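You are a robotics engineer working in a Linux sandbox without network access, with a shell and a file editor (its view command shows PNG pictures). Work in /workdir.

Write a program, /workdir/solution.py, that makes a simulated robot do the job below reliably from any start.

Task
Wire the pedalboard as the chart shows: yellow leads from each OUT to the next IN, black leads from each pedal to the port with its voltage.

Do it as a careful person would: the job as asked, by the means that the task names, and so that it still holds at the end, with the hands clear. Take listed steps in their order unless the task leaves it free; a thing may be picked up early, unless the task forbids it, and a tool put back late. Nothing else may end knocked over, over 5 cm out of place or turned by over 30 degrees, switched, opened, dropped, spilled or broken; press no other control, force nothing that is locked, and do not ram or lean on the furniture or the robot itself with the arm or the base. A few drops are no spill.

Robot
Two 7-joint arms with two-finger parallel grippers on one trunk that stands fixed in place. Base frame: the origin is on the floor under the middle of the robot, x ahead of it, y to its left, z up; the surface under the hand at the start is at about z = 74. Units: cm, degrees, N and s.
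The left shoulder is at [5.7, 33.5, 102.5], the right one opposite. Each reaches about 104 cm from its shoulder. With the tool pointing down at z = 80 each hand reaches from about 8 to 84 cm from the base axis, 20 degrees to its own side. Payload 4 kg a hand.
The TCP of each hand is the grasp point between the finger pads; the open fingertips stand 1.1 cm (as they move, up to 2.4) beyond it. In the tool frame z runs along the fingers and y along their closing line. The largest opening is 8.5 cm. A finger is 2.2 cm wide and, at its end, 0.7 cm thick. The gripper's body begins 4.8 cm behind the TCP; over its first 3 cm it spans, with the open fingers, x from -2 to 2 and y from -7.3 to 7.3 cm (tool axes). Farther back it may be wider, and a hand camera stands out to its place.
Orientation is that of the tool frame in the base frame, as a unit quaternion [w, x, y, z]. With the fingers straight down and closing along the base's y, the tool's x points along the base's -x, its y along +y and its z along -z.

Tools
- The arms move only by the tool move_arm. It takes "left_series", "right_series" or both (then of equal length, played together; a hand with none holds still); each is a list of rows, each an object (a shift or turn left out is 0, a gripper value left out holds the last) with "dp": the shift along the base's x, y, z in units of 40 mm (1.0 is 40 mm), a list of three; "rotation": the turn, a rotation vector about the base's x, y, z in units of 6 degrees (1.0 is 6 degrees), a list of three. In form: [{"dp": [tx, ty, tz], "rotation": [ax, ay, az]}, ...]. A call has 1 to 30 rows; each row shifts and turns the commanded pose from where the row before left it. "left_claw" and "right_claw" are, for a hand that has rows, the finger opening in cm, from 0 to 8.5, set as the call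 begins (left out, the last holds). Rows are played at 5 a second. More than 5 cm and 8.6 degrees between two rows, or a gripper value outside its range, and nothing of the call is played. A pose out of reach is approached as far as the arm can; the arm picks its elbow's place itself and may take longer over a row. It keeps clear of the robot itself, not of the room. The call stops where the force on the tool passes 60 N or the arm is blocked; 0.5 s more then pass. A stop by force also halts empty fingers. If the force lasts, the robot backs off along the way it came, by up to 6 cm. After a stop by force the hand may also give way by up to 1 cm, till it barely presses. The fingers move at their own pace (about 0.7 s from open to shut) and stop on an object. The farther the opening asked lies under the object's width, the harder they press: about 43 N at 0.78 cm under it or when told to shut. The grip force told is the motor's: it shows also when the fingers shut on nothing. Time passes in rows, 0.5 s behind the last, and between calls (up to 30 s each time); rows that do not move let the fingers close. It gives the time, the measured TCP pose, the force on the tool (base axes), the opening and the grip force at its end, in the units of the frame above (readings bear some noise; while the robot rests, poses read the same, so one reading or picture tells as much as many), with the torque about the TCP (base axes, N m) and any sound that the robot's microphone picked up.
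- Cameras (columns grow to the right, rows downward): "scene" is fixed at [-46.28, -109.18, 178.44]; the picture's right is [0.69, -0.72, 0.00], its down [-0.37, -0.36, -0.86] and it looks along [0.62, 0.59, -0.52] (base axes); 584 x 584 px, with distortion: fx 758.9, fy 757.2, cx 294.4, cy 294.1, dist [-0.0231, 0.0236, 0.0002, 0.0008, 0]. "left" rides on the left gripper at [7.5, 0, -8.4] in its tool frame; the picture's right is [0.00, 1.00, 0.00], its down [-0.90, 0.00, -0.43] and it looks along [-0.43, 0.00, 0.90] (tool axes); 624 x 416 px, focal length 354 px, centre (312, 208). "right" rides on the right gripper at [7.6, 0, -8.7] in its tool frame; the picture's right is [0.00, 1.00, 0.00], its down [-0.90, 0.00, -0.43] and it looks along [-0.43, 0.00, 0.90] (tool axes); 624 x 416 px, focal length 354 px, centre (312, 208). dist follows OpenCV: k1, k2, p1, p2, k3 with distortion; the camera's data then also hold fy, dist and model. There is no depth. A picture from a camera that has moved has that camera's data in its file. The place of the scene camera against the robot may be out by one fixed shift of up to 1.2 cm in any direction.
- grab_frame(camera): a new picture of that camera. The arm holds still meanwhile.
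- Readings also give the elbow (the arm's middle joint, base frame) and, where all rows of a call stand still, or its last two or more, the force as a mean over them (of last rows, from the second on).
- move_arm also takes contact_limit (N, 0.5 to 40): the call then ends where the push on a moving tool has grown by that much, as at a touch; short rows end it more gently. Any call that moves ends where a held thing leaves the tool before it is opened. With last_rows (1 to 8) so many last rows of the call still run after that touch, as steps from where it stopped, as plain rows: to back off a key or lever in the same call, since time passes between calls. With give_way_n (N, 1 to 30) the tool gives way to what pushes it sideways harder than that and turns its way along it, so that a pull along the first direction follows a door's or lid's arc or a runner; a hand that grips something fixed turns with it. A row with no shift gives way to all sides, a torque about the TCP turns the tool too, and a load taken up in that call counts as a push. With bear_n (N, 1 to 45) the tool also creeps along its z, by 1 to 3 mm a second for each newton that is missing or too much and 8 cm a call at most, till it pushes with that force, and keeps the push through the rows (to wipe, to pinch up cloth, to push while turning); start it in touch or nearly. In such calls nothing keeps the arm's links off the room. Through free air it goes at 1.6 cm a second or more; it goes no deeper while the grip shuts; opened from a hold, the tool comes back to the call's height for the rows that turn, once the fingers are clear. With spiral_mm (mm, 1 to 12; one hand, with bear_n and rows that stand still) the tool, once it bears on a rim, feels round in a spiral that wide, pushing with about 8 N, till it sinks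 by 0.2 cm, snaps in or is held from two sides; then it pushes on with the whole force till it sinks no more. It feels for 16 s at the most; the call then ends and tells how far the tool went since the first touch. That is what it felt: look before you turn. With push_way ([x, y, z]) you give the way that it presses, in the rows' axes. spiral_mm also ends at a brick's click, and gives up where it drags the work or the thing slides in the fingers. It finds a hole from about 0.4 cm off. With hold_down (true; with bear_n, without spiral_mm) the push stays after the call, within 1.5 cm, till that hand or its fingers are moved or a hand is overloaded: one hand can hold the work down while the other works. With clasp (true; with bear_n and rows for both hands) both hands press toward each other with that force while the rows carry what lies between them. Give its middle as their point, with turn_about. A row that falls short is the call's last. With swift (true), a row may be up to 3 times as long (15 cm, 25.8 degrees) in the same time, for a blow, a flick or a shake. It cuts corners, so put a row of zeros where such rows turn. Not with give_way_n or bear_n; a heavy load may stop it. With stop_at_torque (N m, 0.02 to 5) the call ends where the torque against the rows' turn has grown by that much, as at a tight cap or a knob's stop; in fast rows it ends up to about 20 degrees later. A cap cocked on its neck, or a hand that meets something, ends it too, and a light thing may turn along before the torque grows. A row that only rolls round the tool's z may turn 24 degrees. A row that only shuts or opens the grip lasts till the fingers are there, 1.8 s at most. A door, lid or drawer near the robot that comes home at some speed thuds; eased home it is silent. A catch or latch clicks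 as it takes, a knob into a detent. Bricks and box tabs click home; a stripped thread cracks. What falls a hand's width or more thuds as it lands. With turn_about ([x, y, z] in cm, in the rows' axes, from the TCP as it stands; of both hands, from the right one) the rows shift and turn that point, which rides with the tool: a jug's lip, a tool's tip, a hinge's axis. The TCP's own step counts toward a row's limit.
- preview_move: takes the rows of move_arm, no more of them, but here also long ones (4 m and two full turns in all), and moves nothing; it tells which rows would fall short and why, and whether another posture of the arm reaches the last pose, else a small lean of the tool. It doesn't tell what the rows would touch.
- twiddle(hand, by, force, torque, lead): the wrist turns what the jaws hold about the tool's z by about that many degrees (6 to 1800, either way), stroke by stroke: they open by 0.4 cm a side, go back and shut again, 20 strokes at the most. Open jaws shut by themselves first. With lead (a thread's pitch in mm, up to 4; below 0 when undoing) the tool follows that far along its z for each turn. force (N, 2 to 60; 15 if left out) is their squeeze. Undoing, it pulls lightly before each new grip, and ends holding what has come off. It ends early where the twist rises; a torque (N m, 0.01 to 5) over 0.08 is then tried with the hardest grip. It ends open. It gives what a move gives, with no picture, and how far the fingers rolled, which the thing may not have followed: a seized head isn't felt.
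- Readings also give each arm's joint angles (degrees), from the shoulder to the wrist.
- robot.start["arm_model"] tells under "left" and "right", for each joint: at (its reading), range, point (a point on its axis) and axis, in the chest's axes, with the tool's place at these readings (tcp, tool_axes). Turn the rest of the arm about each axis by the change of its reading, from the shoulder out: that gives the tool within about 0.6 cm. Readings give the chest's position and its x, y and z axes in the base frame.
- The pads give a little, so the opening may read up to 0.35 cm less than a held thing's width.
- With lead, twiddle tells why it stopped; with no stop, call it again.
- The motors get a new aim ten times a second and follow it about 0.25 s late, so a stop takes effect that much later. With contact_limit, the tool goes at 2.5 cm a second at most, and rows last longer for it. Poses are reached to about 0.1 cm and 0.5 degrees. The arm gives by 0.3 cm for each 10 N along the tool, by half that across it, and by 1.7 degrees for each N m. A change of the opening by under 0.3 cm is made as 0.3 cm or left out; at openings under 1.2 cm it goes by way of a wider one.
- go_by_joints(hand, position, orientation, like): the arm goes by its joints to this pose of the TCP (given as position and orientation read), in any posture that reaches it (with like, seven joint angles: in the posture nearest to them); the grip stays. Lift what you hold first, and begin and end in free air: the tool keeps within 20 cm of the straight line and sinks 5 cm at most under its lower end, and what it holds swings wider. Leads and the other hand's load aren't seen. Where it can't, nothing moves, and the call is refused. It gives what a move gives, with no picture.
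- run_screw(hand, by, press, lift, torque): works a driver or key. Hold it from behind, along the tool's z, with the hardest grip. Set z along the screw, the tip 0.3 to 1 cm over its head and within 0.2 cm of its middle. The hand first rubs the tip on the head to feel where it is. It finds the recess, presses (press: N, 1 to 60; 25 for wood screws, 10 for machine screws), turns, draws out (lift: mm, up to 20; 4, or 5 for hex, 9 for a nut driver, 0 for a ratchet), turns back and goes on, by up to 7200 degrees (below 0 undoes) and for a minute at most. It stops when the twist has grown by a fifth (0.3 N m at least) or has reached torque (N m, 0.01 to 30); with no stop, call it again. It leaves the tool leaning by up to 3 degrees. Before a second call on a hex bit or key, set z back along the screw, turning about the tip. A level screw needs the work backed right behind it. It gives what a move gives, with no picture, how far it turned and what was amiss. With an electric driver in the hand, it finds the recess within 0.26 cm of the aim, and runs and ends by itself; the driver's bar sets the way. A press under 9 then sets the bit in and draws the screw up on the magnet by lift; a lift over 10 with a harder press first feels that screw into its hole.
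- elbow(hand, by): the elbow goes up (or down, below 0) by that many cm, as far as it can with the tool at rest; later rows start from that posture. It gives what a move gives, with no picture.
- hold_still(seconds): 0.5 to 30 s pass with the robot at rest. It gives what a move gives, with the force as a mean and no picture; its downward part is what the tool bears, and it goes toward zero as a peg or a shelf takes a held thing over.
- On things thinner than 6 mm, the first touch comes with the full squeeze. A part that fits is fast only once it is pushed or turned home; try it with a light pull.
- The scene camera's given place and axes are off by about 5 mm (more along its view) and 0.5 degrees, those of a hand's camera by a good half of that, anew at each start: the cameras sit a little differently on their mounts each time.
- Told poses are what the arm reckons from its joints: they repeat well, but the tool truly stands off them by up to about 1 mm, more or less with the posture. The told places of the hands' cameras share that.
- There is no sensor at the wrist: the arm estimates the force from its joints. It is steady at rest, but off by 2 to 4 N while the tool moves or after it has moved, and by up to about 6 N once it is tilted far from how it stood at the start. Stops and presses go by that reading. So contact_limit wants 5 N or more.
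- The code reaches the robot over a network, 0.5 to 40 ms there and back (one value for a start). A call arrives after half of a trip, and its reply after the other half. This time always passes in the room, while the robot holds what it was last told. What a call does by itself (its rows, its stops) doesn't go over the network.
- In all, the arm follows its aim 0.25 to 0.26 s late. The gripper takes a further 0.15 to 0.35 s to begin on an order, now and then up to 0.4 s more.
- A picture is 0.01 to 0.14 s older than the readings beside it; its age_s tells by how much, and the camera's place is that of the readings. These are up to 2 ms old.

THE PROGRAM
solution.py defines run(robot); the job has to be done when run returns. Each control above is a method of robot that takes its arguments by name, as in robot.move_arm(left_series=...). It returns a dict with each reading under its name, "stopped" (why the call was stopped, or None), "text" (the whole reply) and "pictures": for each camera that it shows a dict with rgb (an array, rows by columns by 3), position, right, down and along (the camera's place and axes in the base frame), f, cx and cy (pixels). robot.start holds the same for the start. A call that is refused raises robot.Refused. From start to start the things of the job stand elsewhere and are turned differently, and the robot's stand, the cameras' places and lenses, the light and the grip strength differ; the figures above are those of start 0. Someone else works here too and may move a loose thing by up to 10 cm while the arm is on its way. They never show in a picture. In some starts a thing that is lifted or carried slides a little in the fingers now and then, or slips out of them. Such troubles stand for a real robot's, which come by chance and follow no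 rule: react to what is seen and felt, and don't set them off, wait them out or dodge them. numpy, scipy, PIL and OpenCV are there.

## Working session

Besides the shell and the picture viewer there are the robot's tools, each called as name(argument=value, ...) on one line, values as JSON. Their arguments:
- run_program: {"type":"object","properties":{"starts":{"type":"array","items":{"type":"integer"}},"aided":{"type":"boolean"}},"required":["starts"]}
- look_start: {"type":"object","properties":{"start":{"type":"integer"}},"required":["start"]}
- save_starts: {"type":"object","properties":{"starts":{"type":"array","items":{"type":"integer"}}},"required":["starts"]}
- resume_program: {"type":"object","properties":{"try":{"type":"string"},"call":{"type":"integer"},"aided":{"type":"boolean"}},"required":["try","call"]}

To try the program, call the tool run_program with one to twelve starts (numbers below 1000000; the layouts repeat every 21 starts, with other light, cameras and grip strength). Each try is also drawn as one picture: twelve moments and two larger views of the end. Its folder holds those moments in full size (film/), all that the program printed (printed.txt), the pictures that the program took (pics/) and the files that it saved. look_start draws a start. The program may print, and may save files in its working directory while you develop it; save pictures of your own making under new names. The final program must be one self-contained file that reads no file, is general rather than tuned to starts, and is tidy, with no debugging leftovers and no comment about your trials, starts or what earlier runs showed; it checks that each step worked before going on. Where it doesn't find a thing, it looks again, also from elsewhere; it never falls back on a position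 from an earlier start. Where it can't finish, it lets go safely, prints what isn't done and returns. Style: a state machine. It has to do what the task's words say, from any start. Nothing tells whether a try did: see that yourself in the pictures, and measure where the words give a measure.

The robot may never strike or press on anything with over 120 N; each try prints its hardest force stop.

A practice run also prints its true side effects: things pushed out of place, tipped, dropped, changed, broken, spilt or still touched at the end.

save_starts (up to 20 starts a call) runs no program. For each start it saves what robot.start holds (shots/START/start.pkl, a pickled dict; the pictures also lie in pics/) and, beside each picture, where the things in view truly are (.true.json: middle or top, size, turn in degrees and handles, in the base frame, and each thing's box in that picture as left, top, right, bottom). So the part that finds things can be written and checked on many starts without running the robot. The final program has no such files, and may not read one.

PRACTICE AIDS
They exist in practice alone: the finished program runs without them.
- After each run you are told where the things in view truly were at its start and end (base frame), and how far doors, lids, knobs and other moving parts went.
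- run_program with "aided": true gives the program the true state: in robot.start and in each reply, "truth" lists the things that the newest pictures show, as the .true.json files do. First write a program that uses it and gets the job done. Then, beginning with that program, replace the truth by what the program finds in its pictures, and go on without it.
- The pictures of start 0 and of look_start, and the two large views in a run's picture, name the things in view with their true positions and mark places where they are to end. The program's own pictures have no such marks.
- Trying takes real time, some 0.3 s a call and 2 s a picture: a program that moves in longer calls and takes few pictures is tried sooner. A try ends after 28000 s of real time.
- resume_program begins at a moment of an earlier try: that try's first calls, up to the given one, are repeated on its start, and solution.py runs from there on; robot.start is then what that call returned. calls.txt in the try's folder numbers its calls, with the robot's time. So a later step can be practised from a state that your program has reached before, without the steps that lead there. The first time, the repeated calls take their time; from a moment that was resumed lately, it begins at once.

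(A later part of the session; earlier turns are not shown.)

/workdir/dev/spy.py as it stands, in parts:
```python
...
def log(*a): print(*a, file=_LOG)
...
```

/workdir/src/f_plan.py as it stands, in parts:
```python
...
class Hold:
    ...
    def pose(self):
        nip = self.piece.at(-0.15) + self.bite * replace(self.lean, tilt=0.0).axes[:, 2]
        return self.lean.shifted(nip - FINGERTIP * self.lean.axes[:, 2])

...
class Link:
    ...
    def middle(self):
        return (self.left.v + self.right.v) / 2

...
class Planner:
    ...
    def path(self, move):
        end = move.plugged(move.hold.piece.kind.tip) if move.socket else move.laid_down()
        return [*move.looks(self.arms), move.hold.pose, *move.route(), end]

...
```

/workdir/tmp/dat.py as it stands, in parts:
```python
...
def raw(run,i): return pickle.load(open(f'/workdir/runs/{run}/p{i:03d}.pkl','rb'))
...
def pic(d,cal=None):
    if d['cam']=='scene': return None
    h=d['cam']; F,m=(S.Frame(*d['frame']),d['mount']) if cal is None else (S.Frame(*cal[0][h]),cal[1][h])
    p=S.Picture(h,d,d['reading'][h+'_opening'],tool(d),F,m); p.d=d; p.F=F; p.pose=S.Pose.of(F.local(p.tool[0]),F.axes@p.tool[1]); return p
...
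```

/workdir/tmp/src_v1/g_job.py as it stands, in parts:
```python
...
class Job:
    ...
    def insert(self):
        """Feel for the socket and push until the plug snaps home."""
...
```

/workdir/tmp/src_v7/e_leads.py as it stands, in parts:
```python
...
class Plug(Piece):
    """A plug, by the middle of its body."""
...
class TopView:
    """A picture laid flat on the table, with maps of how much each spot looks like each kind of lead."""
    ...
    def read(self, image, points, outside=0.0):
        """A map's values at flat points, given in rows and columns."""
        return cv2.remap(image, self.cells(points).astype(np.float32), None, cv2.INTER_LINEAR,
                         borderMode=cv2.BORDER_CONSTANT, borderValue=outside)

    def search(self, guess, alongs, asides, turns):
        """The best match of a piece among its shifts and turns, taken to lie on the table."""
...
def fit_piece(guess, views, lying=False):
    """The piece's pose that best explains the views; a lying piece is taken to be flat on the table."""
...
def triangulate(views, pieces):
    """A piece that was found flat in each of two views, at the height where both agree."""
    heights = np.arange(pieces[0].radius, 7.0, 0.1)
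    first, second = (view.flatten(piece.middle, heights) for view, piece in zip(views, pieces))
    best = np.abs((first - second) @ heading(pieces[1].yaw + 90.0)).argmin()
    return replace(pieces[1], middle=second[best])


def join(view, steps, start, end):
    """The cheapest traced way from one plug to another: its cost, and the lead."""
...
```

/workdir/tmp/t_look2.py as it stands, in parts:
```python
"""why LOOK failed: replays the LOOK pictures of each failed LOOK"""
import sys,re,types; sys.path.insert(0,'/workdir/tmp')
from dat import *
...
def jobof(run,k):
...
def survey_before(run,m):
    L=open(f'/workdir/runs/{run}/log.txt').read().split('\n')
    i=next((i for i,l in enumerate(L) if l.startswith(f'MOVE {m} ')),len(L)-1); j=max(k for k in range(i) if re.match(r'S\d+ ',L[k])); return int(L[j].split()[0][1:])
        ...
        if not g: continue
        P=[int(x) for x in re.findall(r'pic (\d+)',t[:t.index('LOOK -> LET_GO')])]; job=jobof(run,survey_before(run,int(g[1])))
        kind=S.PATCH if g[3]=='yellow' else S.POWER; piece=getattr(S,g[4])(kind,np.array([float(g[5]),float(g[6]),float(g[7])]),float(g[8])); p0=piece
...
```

```bash
cd /workdir && cat tmp/dat.py; python3 tmp/lg.py 023_start65 9-13 | cut -c1-190
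```

```text
import sys; sys.path.insert(0,'/workdir/dev'); import build; S=build.load()
import pickle,glob,numpy as np,cv2
np.set_printoptions(suppress=True,linewidth=200,precision=2)
def raw(run,i): return pickle.load(open(f'/workdir/runs/{run}/p{i:03d}.pkl','rb'))
from scipy.spatial.transform import Rotation
def tool(d):
    h=d['cam']; w,x,y,z=d['reading'][h+'_orientation']; return np.array(d['reading'][h+'_position']),Rotation.from_quat([x,y,z,w]).as_matrix()
def pic(d,cal=None):
    if d['cam']=='scene': return None
    h=d['cam']; F,m=(S.Frame(*d['frame']),d['mount']) if cal is None else (S.Frame(*cal[0][h]),cal[1][h])
    p=S.Picture(h,d,d['reading'][h+'_opening'],tool(d),F,m); p.d=d; p.F=F; p.pose=S.Pose.of(F.local(p.tool[0]),F.axes@p.tool[1]); return p
def cal(run): return pickle.load(open(f'/workdir/runs/{run}/cal2.pkl','rb'))
def pics(run,tag=None):
    D=[pickle.load(open(f,'rb')) for f in sorted(glob.glob(f'/workdir/runs/{run}/p[0-9]*.pkl'))]
    return [pic(d) for d in D if d['cam']!='scene' and (tag is None or d['tag']==tag)]
R8=['008_start%d'%s for s in (1,4,6,9,11,14,15,17)]
def calpics(run,tag):
    F,M=pickle.load(open(f'/workdir/runs/{run}/cal.pkl','rb')); P=pics(run,tag)
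    for p in P: p.frame=S.Frame(*F[p.hand]); p.locate(p.frame,M[p.hand])
    return P
def board():
    V=dict(zip([(p,l) for p in S.PEDALS[:2] for l in('IN','power','OUT')]+[('grey',l) for l in('9V','18V','12V')]+[('green',l) for l in('IN','power','OUT')]+[('brown','IN')],[28.9,25.8,22.7,16.9,13.8,10.7,3.8,0,-3.8,-10.7,-13.8,-16.9,-24.2]))
    return S.Board({k:S.Socket(k[0],k[1],v) for k,v in V.items()})
def draw(view,leads,extra=()):
    im=(view.picture.sample(view.picture.rgb,view.points)*np.where(view.valid,1,.6)[...,None]).astype(np.uint8).copy()
    C=lambda p:tuple(int(x) for x in view.cells(view.flatten(np.asarray(p,float))).round())
    for p in extra: cv2.circle(im,C(p.middle),4,(255,255,255),1)
    for i,l in enumerate(leads):
        col=[(255,0,0),(0,160,0),(0,0,255)][i%3]
        for a,b in zip(l.course,l.course[1:]): cv2.line(im,C(a),C(b),col,1)
        for p in l.plugs: cv2.line(im,C(p.rear),C(p.tip),col,1); cv2.circle(im,C(p.tip),3,col,-1)
    return np.ascontiguousarray(im[::-1,::-1])
def truth_plugs(p):
    out=[]
    for t in p.d['truth'] or []:
        if 'plug' in t['name']: out.append((S.PATCH if 'patch' in t['name'] else S.POWER,np.array(t['centre']),t['yaw']+90,t['tilt']))
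    return out
MOVE 9 left black Plug(-15.85 -6.52 0.55 y89 p0 m0.95) tilt6 turn0 roll0 -> red 9V (-14 3 y90) (-14 18 y90) (-3 25 y0) (-3 25 y0)
#193 t=375.6 l[-22.88 -7.98 15.41] [90 6 0] op1.92 F[2 -1 0] r[-28.69 -42.55 36.07] [0 5 0] op2.24 F[1 0 0]
#194 pic 58 left LOOK
#195 t=376.8 l[-15.24 -7.77 9.55] [89 6 1] op1.92 F[1 -1 1] r[-28.77 -42.56 36.09] [0 5 0] op2.24 F[0 0 0]
#196 pic 59 left LOOK
   seen Plug(-15.54 -7.12 1.12 y89 p2 m0.92)
#197 t=379.7 l[-15.61 -7.57 4.45] [89 9 0] op1.92 F[2 -1 -1] {cl: 14.0}
#198 t=382.0 l[-15.44 -7.75 2.81] [89 9 0] op1.92 F[0 -1 0] {cl: 6.0}
#199 t=383.1 l[-15.41 -7.73 2.83] [89 8 0] op1.12 F[0 -1 0]
#200 t=401.8 l[-3.96 25.03 5.91] [0 6 0] op1.12 F[1 -2 2] {cl: 14.0}
#201 pic 60 left AIM
#202 t=402.6 l[-3.83 25.05 5.93] [0 6 0] op1.12 F[1 -1 1]
   slide 0.36
#203 t=404.4 l[-3.64 25.03 5.78] [0 5 0] op1.12 F[-1 -2 0] {cl: 22.0} STOP stopped in row 7 (left hand): touch
   depth -0.42
#204 t=405.4 l[-4.15 25.04 5.95] [0 6 0] op1.12 F[0 -2 0] {cl: 30.0}
#205 t=412.2 l[-16.59 25.11 8.32] [98 6 0] op1.12 F[0 -1 0] {cl: 14.0}
WITHDRAW -> LAY_DOWN cpu 0.1 SETBACK
   withdraw left black Plug(-15.54 -7.12 1.12 y89 p2 m0.92) tilt6 turn0 roll0 -> lay (-3 25 y0) (-3 25 y0) (-17 26 y98) (-17 26 y98)
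#206 t=414.7 l[-16.61 25.12 3.29] [98 6 0] op1.12 F[1 -1 2] {cl: 14.0}
#207 t=415.9 l[-16.61 25.12 3.29] [98 6 0] op1.96 F[1 -1 2]
#208 t=421.8 l[-19.56 25.21 16.32] [98 6 0] op1.96 F[-1 -1 -1] {cl: 14.0}
#209 t=425.2 l[-3.47 25.03 18.66] [0 12 0] op1.96 F[0 0 0] r[-28.77 -42.55 36.09] [0 5 0] op2.24 F[-1 0 1]
#210 pic 61 left INSPECT
   plugged {} 4
#211 t=427.4 l[-24.99 18.21 41.03] [0 8 0] op1.96 F[0 -1 0] r[-25.01 -27.94 41.05] [0 8 0] op2.24 F[-1 1 -1]
#212 pic 62 left SURVEY
#213 pic 63 right SURVEY
S9 edges [-21.2  56.3 -62.5] ok=True
      yellow Plug(-10.72 -56.17 0.70 y-92 p0 m0.98) Plug(-9.79 -23.65 0.70 y87 p0 m0.97)
      black Plug(-14.40 -8.40 0.55 y-48 p0 m0.94) Plug(-16.86 26.28 0.55 y78 p0 m0.96)
      black Plug(-6.32 -53.28 0.55 y-95 p0 m0.94) Plug(-8.12 -16.54 0.55 y96 p0 m0.95)
      black Plug(-6.67 -22.70 0.55 y71 p0 m0.84) Plug(-16.79 -58.14 0.55 y-105 p0 m0.95)
MOVE 10 left black Plug(-16.86 26.28 0.55 y78 p0 m0.96) tilt12 turn0 roll0 -> red 9V (-10 26 y39) (-3 25 y0) (-3 25 y0)
#215 t=432.3 l[-24.35 24.84 15.35] [79 12 0] op1.96 F[1 -1 2] r[-28.69 -42.57 36.06] [0 5 0] op2.24 F[-1 1 0]
#216 pic 64 left LOOK
#217 t=433.6 l[-16.75 24.74 9.53] [78 12 0] op1.96 F[0 -2 -2] r[-28.84 -42.59 36.08] [0 5 0] op2.24 F[-1 0 0]
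#218 pic 65 left LOOK
   seen Plug(-16.56 26.38 0.55 y78 p0 m0.95)
#219 t=436.6 l[-16.73 25.76 4.28] [78 12 0] op1.96 F[2 -2 0] {cl: 14.0}
#220 t=439.2 l[-16.72 25.72 2.76] [78 12 0] op1.96 F[0 -1 2] {cl: 6.0} STOP stopped in row 11 (left hand): touch
#221 t=439.9 l[-16.71 25.73 2.87] [78 12 0] op1.96 F[0 -1 0]
#222 t=441.2 l[-16.71 25.72 2.87] [78 12 0] op1.12 F[0 -1 0]
#223 t=450.1 l[-4.13 24.98 6.28] [0 12 0] op1.12 F[-1 -1 -1] {cl: 14.0}
#224 pic 66 left AIM
#225 t=450.8 l[-3.97 25.01 6.3 ] [0 12 0] op1.12 F[-2 -1 1]
   slide 0.24
#226 t=453.9 l[-2.56 25.11 5.96] [0 10 0] op1.12 F[1 -2 -3] {cl: 22.0} STOP stopped in row 12 (left hand): touch
   depth 0.69
#227 t=455.4 l[-4.26 25.15 6.01] [0 10 0] op1.12 F[0 -1 0] {cl: 30.0}
#228 t=462.8 l[-16.74 31.08 8.66] [94 12 0] op1.12 F[1 -1 2] {cl: 14.0}
WITHDRAW -> LAY_DOWN cpu 0.1 SETBACK
   withdraw left black Plug(-16.56 26.38 0.55 y78 p0 m0.95) tilt12 turn0 roll0 -> lay (-3 25 y0) (-3 25 y0) (-17 32 y94) (-17 32 y94)
#229 t=465.3 l[-16.79 31.03 3.64] [94 12 0] op1.12 F[0 -2 -1] {cl: 14.0}
#230 t=466.4 l[-16.79 31.03 3.64] [94 12 0] op1.96 F[0 -2 -1]
#231 t=472.3 l[-19.71 31.08 16.68] [94 12 0] op1.96 F[-1 -1 0] {cl: 14.0}
#232 t=475.4 l[-3.52 24.96 18.72] [0 12 0] op1.96 F[0 -1 1] r[-28.76 -42.58 36.08] [0 5 0] op2.24 F[-1 0 0]
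#233 pic 67 left INSPECT
   plugged {} 4
#234 t=477.6 l[-25.02 18.16 41.07] [0 8 0] op1.96 F[-1 0 1] r[-24.97 -27.9 41.02] [0 8 0] op2.24 F[-1 0 0]
#235 pic 68 left SURVEY
#236 pic 69 right SURVEY
S10 edges [-21.2  56.3 -62.5] ok=True
      yellow Plug(-10.74 -56.18 0.70 y-91 p0 m0.98) Plug(-9.80 -23.63 0.70 y87 p0 m0.97)
      black Plug(-14.84 -5.66 0.55 y-82 p0 m0.96) Plug(-16.94 31.42 0.55 y90 p0 m0.96)
      black Plug(-6.33 -53.29 0.55 y-95 p0 m0.94) Plug(-8.15 -16.58 0.55 y96 p0 m0.95)
      black Plug(-6.80 -23.51 0.55 y73 p0 m0.88) Plug(-16.82 -58.16 0.55 y-105 p0 m0.95)
MOVE 11 left black Plug(-16.94 31.42 0.55 y90 p0 m0.96) tilt20 turn0 roll0 -> red 9V (-10 28 y45) (-3 25 y0) (-3 25 y0)
#238 t=482.7 l[-24.01 26.78 15.06] [90 20 0] op1.96 F[0 -2 1] r[-28.77 -42.6 36.11] [0 5 0] op2.24 F[-1 1 0]
#239 pic 70 left LOOK
#240 t=484.0 l[-16.62 28.88 9.34] [90 20 0] op1.96 F[2 -1 1] r[-28.76 -42.6 36.1 ] [0 5 0] op2.24 F[0 0 1]
#241 pic 71 left LOOK
   seen Plug(-16.51 31.62 0.55 y90 p0 m0.93)
#242 t=486.9 l[-16.62 30.59 4.31] [90 20 0] op1.96 F[-1 -1 2] {cl: 14.0}
#243 t=489.7 l[-16.51 30.67 2.8 ] [90 20 0] op1.96 F[0 -2 2] {cl: 6.0} STOP stopped in row 11 (left hand): touch
#244 t=490.4 l[-16.5 30.69 2.91] [90 20 0] op1.96 F[0 -1 1]
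#245 t=491.7 l[-16.5 30.69 2.91] [90 20 0] op1.12 F[0 -1 1]
#246 t=500.8 l[-4.44 25. 6.25] [0 20 0] op1.12 F[0 -1 1] {cl: 14.0}
#247 pic 72 left AIM
#248 t=501.6 l[-4.14 25.04 6.37] [0 20 0] op1.12 F[1 0 -1]
   slide 0.08
#249 t=504.5 l[-2.35 25.08 6.03] [0 19 0] op1.12 F[-19 3 -1] {cl: 22.0}  ['heard: snap']
#250 t=505.2 l[-2.38 25.09 6. ] [0 19 0] op1.12 F[-2 2 -10]
   depth 1.10
#251 t=507.1 l[-2.37 25.09 6.03] [0 19 0] op1.88 F[-1 2 -2]
#252 t=513.0 l[-5.33 25.06 19.47] [0 20 0] op1.88 F[0 -2 1] {cl: 14.0}
#253 t=514.0 l[-3.5 25.01 18.66] [0 12 0] op1.88 F[0 -1 0] r[-28.75 -42.61 36.1 ] [0 5 0] op2.24 F[0 -1 1]
#254 pic 73 left INSPECT
   plugged {} 5
#255 t=516.2 l[-25.04 18.12 41.04] [0 8 0] op1.88 F[-1 -1 0] r[-25.04 -27.94 41.01] [0 8 0] op2.24 F[-1 1 -1]
#256 pic 74 left SURVEY
#257 pic 75 right SURVEY
S11 edges [-21.2  56.3 -62.5] ok=True
      yellow Plug(-10.71 -56.21 0.70 y-92 p0 m0.98) Plug(-9.78 -23.68 0.70 y87 p0 m0.97)
      black red 9V(-1.55 25.03 4.10 y0 p0 m1.00) Plug(-15.00 -4.15 0.55 y-86 p0 m0.96)
      black Plug(-8.11 -16.61 0.55 y96 p0 m0.95) Plug(-6.31 -53.35 0.55 y-94 p0 m0.94)
      black Plug(-6.67 -22.75 0.55 y72 p0 m0.84) Plug(-16.79 -58.18 0.55 y-105 p0 m0.95)
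MOVE 12 left black Plug(-15.00 -4.15 0.55 y-86 p0 m0.96) tilt12 turn0 roll0 -> grey 9V (-10 -1 y-43) (-3 3 y0) (-3 3 y0)
#259 t=521.6 l[-22.1 -1.78 15.32] [-86 12 0] op1.88 F[-1 -2 1] r[-28.77 -42.53 36.11] [0 5 0] op2.24 F[0 1 0]
#260 pic 76 left LOOK
#261 t=523.1 l[-14.69 -2.03 9.49] [-86 12 0] op1.88 F[-2 0 -1] r[-28.67 -42.57 36.1 ] [0 5 0] op2.24 F[0 2 1]
#262 pic 77 left LOOK
   seen Plug(-14.61 -3.85 0.55 y-88 p0 m0.90)
#263 t=526.1 l[-14.67 -3.28 4.3 ] [-87 12 0] op1.88 F[-1 0 0] {cl: 14.0}
#264 t=528.9 l[-14.71 -3.16 2.74] [-88 12 0] op1.88 F[-2 -1 2] {cl: 6.0} STOP stopped in row 11 (left hand): touch
#265 t=529.6 l[-14.72 -3.19 2.84] [-88 12 0] op1.88 F[-1 -1 1]
#266 t=530.7 l[-14.72 -3.19 2.84] [-88 12 0] op1.12 F[-1 -1 1]
#267 t=539.4 l[-4.06 2.86 6.27] [0 12 0] op1.12 F[0 0 -1] {cl: 14.0}
#268 pic 78 left AIM
#269 t=540.1 l[-3.82 2.9 6.37] [0 12 0] op1.12 F[1 0 -1]
   slide 0.16
#270 t=542.6 l[-2.75 3.06 6.14] [0 11 0] op1.12 F[-1 0 -1] {cl: 22.0} STOP stopped in row 10 (left hand): touch
   depth 0.47
#271 t=544.0 l[-4.23 2.93 6.32] [0 12 0] op1.12 F[0 0 0] {cl: 30.0}
#272 t=551.1 l[-16.48 -1.8 8.68] [-105 12 0] op1.12 F[1 0 1] {cl: 14.0}
WITHDRAW -> LAY_DOWN cpu 0.0 SETBACK
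   withdraw left black Plug(-14.61 -3.85 0.55 y-88 p0 m0.90) tilt12 turn0 roll0 -> lay (-3 3 y0) (-3 3 y0) (-17 -3 y-105) (-17 -3 y-105)
#273 t=553.6 l[-16.53 -1.77 3.69] [-105 12 0] op1.12 F[-2 0 0] {cl: 14.0}
#274 t=554.8 l[-16.53 -1.77 3.68] [-105 12 0] op1.96 F[-2 0 0]
#275 t=560.6 l[-19.48 -1.72 16.71] [-105 12 0] op1.96 F[-1 0 -1] {cl: 14.0}
#276 t=564.2 l[-3.52 2.94 18.76] [0 12 0] op1.96 F[-1 0 0] r[-28.78 -42.53 36.09] [0 5 0] op2.24 F[0 1 0]
#277 pic 79 left INSPECT
   plugged {} 5
#278 t=566.4 l[-24.95 18.13 41. ] [0 8 0] op1.96 F[0 2 -1] r[-25.03 -27.98 41.02] [0 8 0] op2.24 F[0 0 1]
#279 pic 80 left SURVEY
#280 pic 81 right SURVEY
S12 edges [-21.2  56.3 -62.5] ok=True
      yellow Plug(-9.82 -23.64 0.70 y87 p0 m0.97) Plug(-10.73 -56.20 0.70 y-91 p0 m0.98)
      black Plug(-16.82 -2.81 0.55 y-93 p0 m0.96) red 9V(-1.55 25.03 4.10 y0 p0 m1.00)
      black Plug(-6.33 -53.29 0.55 y-95 p0 m0.94) Plug(-8.16 -16.59 0.55 y96 p0 m0.95)
      black Plug(-16.82 -58.19 0.55 y-105 p0 m0.95) Plug(-6.68 -22.64 0.55 y72 p0 m0.82)
MOVE 13 right black Plug(-16.82 -2.81 0.55 y-93 p0 m0.96) tilt12 turn0 roll0 -> grey 9V (-10 0 y-47) (-3 3 y0) (-3 3 y0)
#282 t=571.9 l[-28.9 45.46 36.19] [0 5 0] op1.96 F[1 0 1] r[-23.58 0.36 15.39] [-94 12 0] op1.92 F[0 0 1]
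#283 pic 82 right LOOK
#284 t=573.2 l[-28.96 45.6 36.18] [0 5 0] op1.96 F[1 1 1] r[-16.2 -1.08 9.43] [-93 12 0] op1.92 F[-1 0 1]
#285 pic 83 right LOOK
   seen Plug(-16.47 -2.13 1.34 y-95 p3 m0.87)
#286 t=576.0 r[-16.43 -1.32 4.62] [-95 15 0] op1.92 F[0 1 1] {cl: 14.0}
#287 t=578.3 r[-16.37 -1.34 3.03] [-95 15 0] op1.92 F[1 1 2] {cl: 6.0}
#288 t=579.5 r[-16.37 -1.34 3.03] [-95 16 0] op1.08 F[1 1 1]
#289 t=588.2 r[-4.15 2.9 5.9 ] [0 12 0] op1.08 F[0 0 2] {cl: 14.0}
#290 pic 84 right AIM
#291 t=589.1 r[-3.76 3.04 5.89] [0 11 0] op1.08 F[-7 -1 2]
   slide -0.40
#292 t=590.2 r[-2.51 3. 5.9 ] [0 12 0] op0.00 F[-1 1 0] {cl: 22.0} STOP stopped in row 4 (right hand): the held thing left the tool
   depth 0.21
#293 t=591.5 r[-3.62 2.96 5.92] [0 12 0] op0.00 F[1 2 0] {cl: 30.0}
WITHDRAW -> LET_GO cpu 0.0 SETBACK
   withdraw right black Plug(-16.47 -2.13 1.34 y-95 p3 m0.87) tilt12 turn0 roll0 -> grey 9V (-10 0 y-47) (-3 3 y0) (-3 3 y0)
#294 t=592.6 r[-3.71 3.02 5.83] [0 12 0] op1.88 F[2 1 0]
#295 t=598.5 r[-6.67 3. 18.88] [0 12 0] op1.88 F[0 0 -2] {cl: 14.0}
#296 t=599.4 l[-28.98 45.51 36.18] [0 5 0] op1.96 F[1 -2 1] r[-3.55 2.92 18.6 ] [0 12 0] op1.88 F[-1 0 0]
#297 pic 85 right INSPECT
   plugged {} 5
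#298 t=602.2 l[-25.01 18.12 40.96] [0 8 0] op1.96 F[-1 1 -1] r[-24.98 -27.91 41.09] [0 8 0] op1.88 F[1 1 0]
#299 pic 86 left SURVEY
#300 pic 87 right SURVEY
S13 edges [-21.2  56.3 -62.5] ok=True
      yellow Plug(-10.69 -56.20 0.70 y-91 p0 m0.98) Plug(-9.77 -23.61 0.70 y87 p0 m0.97)
      black Plug(-6.44 -1.35 0.55 y-74 p0 m0.96) red 9V(-1.55 25.03 4.10 y0 p0 m1.00)
      black Plug(-6.28 -53.32 0.55 y-94 p0 m0.94) Plug(-8.13 -16.51 0.55 y96 p0 m0.95)
      black Plug(-16.78 -58.16 0.55 y-105 p0 m0.95) Plug(-6.64 -22.69 0.55 y72 p0 m0.84)
```

```bash
cd /workdir && cat > tmp/t_age.py <<'E'
import sys,glob,pickle,re; sys.path.insert(0,'/workdir/tmp')
from t_look2 import *
for run in sorted(sum([glob.glob('runs/'+a+'*') for a in sys.argv[1:]],[])):
    run=run[5:]; T=open(f'runs/{run}/log.txt').read().split('MOVE ')[1:]; H=[]; ages=[]; job=jobof(run,0); res=[]
    for t in T[:26]:
        g=re.match(r'(\d+) (\w+) (\w+) (Plug)\((\S+) (\S+) (\S+) y(\S+) p.*?tilt(\S+) turn(\S+) roll(\S+)',t)
        if not g or 'LOOK -> GRASP' not in t: continue
        P=[int(x) for x in re.findall(r'pic (\d+)',t[:t.index('LOOK -> GRASP')])]
        kind=S.PATCH if g[3]=='yellow' else S.POWER; piece=S.Plug(kind,np.array([float(g[5]),float(g[6]),float(g[7])]),float(g[8]))
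        views=[];si=[]
        for i in P:
            d=raw(run,i); ages.append(d.get('age_s',-1))
            views.append(S.TopView(pic(d),job.board,piece.middle,(9.,9.),cell=0.06)); piece=views[-1].search(piece,np.arange(-2.4,2.5,.3),np.arange(-3,3.1,.2),range(-24,25,8)); si.append(piece)
        f=S.fit_piece(S.triangulate(views,si),views); H.append('%s%s%.2f'%(g[2][0],g[3][0].upper(),f.middle[2]-f.radius))
    print(run,'age %.2f-%.2f'%(min(ages),max(ages)),' '.join(H),flush=True)
E
python3 tmp/t_age.py 023_
```

```text
023_start126 age 0.08-0.11 rB-0.09 rB0.12 rY0.02 lY-0.12 lY0.06 lY-0.13 lY0.13 rB-0.45 lB0.06 lB0.12 rB0.11 rB0.23 rY-0.08 rB0.03 rB-0.12 rB0.12 rB-0.07 rB-0.10
023_start132 age 0.09-0.12 lB0.12 lY0.07 lY0.17 lY-0.24 lY0.06 lY-0.01 lB-0.01 lB0.01 lB-0.26 lB-0.05 lB-0.02 lB-0.23 lB0.11 lB-0.06 lY-0.08 lY0.02 lY0.03 lB0.20 lY-0.09 lY-0.16 lY-0.04
023_start147 age 0.02-0.06 rB0.15 rB-0.27 rY0.05 lY-0.14 lY0.03 lY-0.25 lY0.02 rB-0.93 lB0.26 lB0.77 rB0.30 lB-0.06 rY0.14 rB-0.14 rB0.33 rB-0.33 rB-0.47 rY-0.26 rB-0.12
023_start153 age 0.02-0.06 lB-0.18 lY-0.03 lY-0.09 lY-0.16 lY-0.16 lY-0.11 lB-0.35 lB-0.37 lB-0.01 lB-0.28 lB0.08 lB-0.16 lB-0.04 lY-0.11 lB-0.22 lB-0.26 lY-0.19 lY0.02 lY-0.26 lB-0.12 lY-0.04 lY-0.05
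023_start65 age 0.11-0.14 rB-0.07 rB-0.04 rY0.09 rY0.26 lY-0.02 lY-0.10 lY0.06 lY0.22 lB0.57 lB0.38 lB-0.36 lB-0.15 rB0.80 lB1.33 lB1.09 rB-0.05 rB-0.18 lB0.32 rY0.13 rB0.14 rB-0.23 rY-0.15 rB0.05 rY-0.38 rY-0.06
023_start68 age 0.02-0.05 rB-0.13 rB-0.35 rY-0.13 rY0.12 rY0.12 rY-0.13 lY-0.14 lY-0.03 rB-0.10 lB-0.01 rB-0.14 rB0.07 rY-0.04 rB-0.14 rB0.04 rB-0.02 rB-0.36 rY0.17 rY-0.10
023_start70 age 0.03-0.06 rB0.02 rB-0.04 rY-0.24 rY-0.04 lY-0.10 lY-0.06 lY-0.19 lY0.12 lY-0.17 lB-0.04 rB-0.09 rB-0.09 rB-0.16 rB-0.08 rY0.00 rB0.12 rY0.10 rY-0.05
023_start71 age 0.10-0.14 rB-0.10 rB-0.05 rB0.08 rY-0.41 rY-0.26 lY-0.09 lY0.31 lY0.28 lY-0.13 lB0.38 lB-0.27 rB0.01 rB-0.48 rB-0.03 rB-0.27 rB-0.31 rB0.01 rY0.06 rY-0.22
023_start73 age 0.02-0.05 rB0.07 rB-0.05 rB-0.07 rY-0.14 rY-0.13 lY0.03 lY-0.08 lY0.09 lY-0.16 rB-0.07 lB-0.17 lB-0.04 rB-0.05 rB-0.23 rY-0.03 rB-0.03 rB-0.02 rB-0.30 rY0.03 rY-0.21
023_start75 age 0.02-0.05 rB-0.09 rB-0.10 rY-0.12 rY-0.17 lY0.06 lY0.06 lY-0.04 lB0.04 lB0.04 rB0.09 rB-0.23 rB-0.10 rB0.03 rB-0.24 rY-0.08 rB0.06 rY0.07 rY-0.06
023_start80 age 0.02-0.06 rB-0.05 rB-0.14 rY-0.21 rB-0.03 rY-0.05 lY0.05 lY0.08 lY-0.04 rB0.01 lB0.04 rB-0.04 rB-0.13 rB-0.07 rB-0.17 rB-0.23 rB-0.11 rY-0.07 rY-0.11
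023_start82 age 0.03-0.05 rB-0.60 rB-0.16 rY-0.09 rY-0.14 lY0.19 rY-0.20 lY-0.18 lY0.07 rB-0.27 rB-0.23 rB-0.23 rB-0.10 rB-0.16 rB-0.13 rB-0.19 rB-0.37 rY-0.06 rY-0.11
```

```bash
cd /workdir && cat > tmp/t_settle.py <<'E'
import sys,glob,pickle,re; sys.path.insert(0,'/workdir/tmp')
from dat import *
for run in sys.argv[1:]:
    L=open(f'runs/{run}/log.txt').read().split('\n'); out=[]
    for a,b in zip(L,L[1:]):
        g=re.search(r'pic (\d+) (\w+) (LOOK|AIM)',b)
        if not g: continue
        m=re.search(g[2][0]+r'\[ ?(\S+) +(\S+) +(\S+) ?\]',a)
        if not m: continue
        p=pic(raw(run,int(g[1]))); out.append((g[3][0],np.linalg.norm(p.pose.place-np.array([float(x) for x in m.groups()]))))
    c=open(f'runs/{run}/calls.txt').read().split('\n')
    print(run,' '.join('%s%.2f'%o for o in out[:45]))
E
python3 tmp/t_settle.py 023_start65 023_start71 023_start73 023_start132; python3 - <<'E'
import sys; sys.path.insert(0,'/workdir/tmp')
from dat import *
d=raw('023_start65',58); print({k:v for k,v in d.items() if k not in('rgb','reading')})
E
```

```text
023_start65 L0.00 L0.00 L0.00 L0.01 L0.00 L0.01 L0.00 L0.00 L0.01 L0.01 L0.01 L0.01 L0.01 L0.01 L0.01 L0.01 L0.01 L0.01 L0.01 L0.01 L0.00 L0.01 L0.01 L0.01 L0.00 L0.01 L0.01 L0.01 L0.00 L0.01 L0.00 L0.00 L0.00 L0.00 L0.01 L0.00 L0.01 L0.01 L0.00 L0.00 L0.01 L0.00 L0.01 L0.00 L0.00
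023_start71 L0.00 L0.00 L0.01 L0.01 L0.01 L0.00 L0.00 L0.00 L0.00 L0.01 L0.01 L0.01 L0.01 L0.00 L0.01 L0.01 L0.01 L0.01 L0.01 L0.01 L0.01 L0.01 L0.00 L0.00 L0.00 L0.01 L0.00 L0.01 L0.01 L0.00 L0.00 L0.00 L0.00 L0.01 L0.01 L0.01 L0.00 L0.00 L0.00 L0.00 L0.01 L0.00
023_start73 L0.00 L0.00 L0.00 L0.00 L0.01 L0.01 L0.01 L0.00 L0.00 L0.01 L0.00 L0.01 L0.00 L0.00 L0.00 L0.00 L0.00 L0.00 L0.01 L0.01 L0.00 L0.01 L0.00 L0.00 L0.00 L0.01 L0.01 L0.00 L0.00 L0.01 L0.00 L0.00 L0.00 L0.00 L0.00 L0.00 L0.00 L0.00 L0.01 L0.01 L0.00 L0.00 L0.00 L0.00 L0.01
023_start132 L0.00 L0.00 L0.00 L0.00 L0.00 L0.00 L0.00 L0.00 L0.00 L0.00 L0.01 L0.00 L0.00 L0.01 L0.00 L0.00 L0.00 L0.00 L0.00 L0.00 L0.00 L0.00 L0.01 L0.00 L0.00 L0.00 L0.01 L0.00 L0.00 L0.00 L0.00 L0.00 L0.01 L0.00 L0.01 L0.00 L0.00 L0.01 L0.01 L0.00 L0.01 L0.00 L0.00 L0.00 L0.00
{'position': array([ 47.99, -18.05,  97.1 ]), 'right': array([-1.  ,  0.01, -0.  ]), 'down': array([0.01, 0.85, 0.52]), 'along': array([ 0.01,  0.52, -0.85]), 'f': 354.4, 'cx': 312.0, 'cy': 208.0, 'age_s': 0.115, 'cam': 'left', 'tag': 'LOOK', 'call': 194, 'truth': None, 'frame': (array([70.87, -1.58, 73.86]), np.float64(-0.0939321994618237)), 'mount': array([ 0.05, -0.1 , -0.56, -0.13,  0.55, -0.33])}
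```

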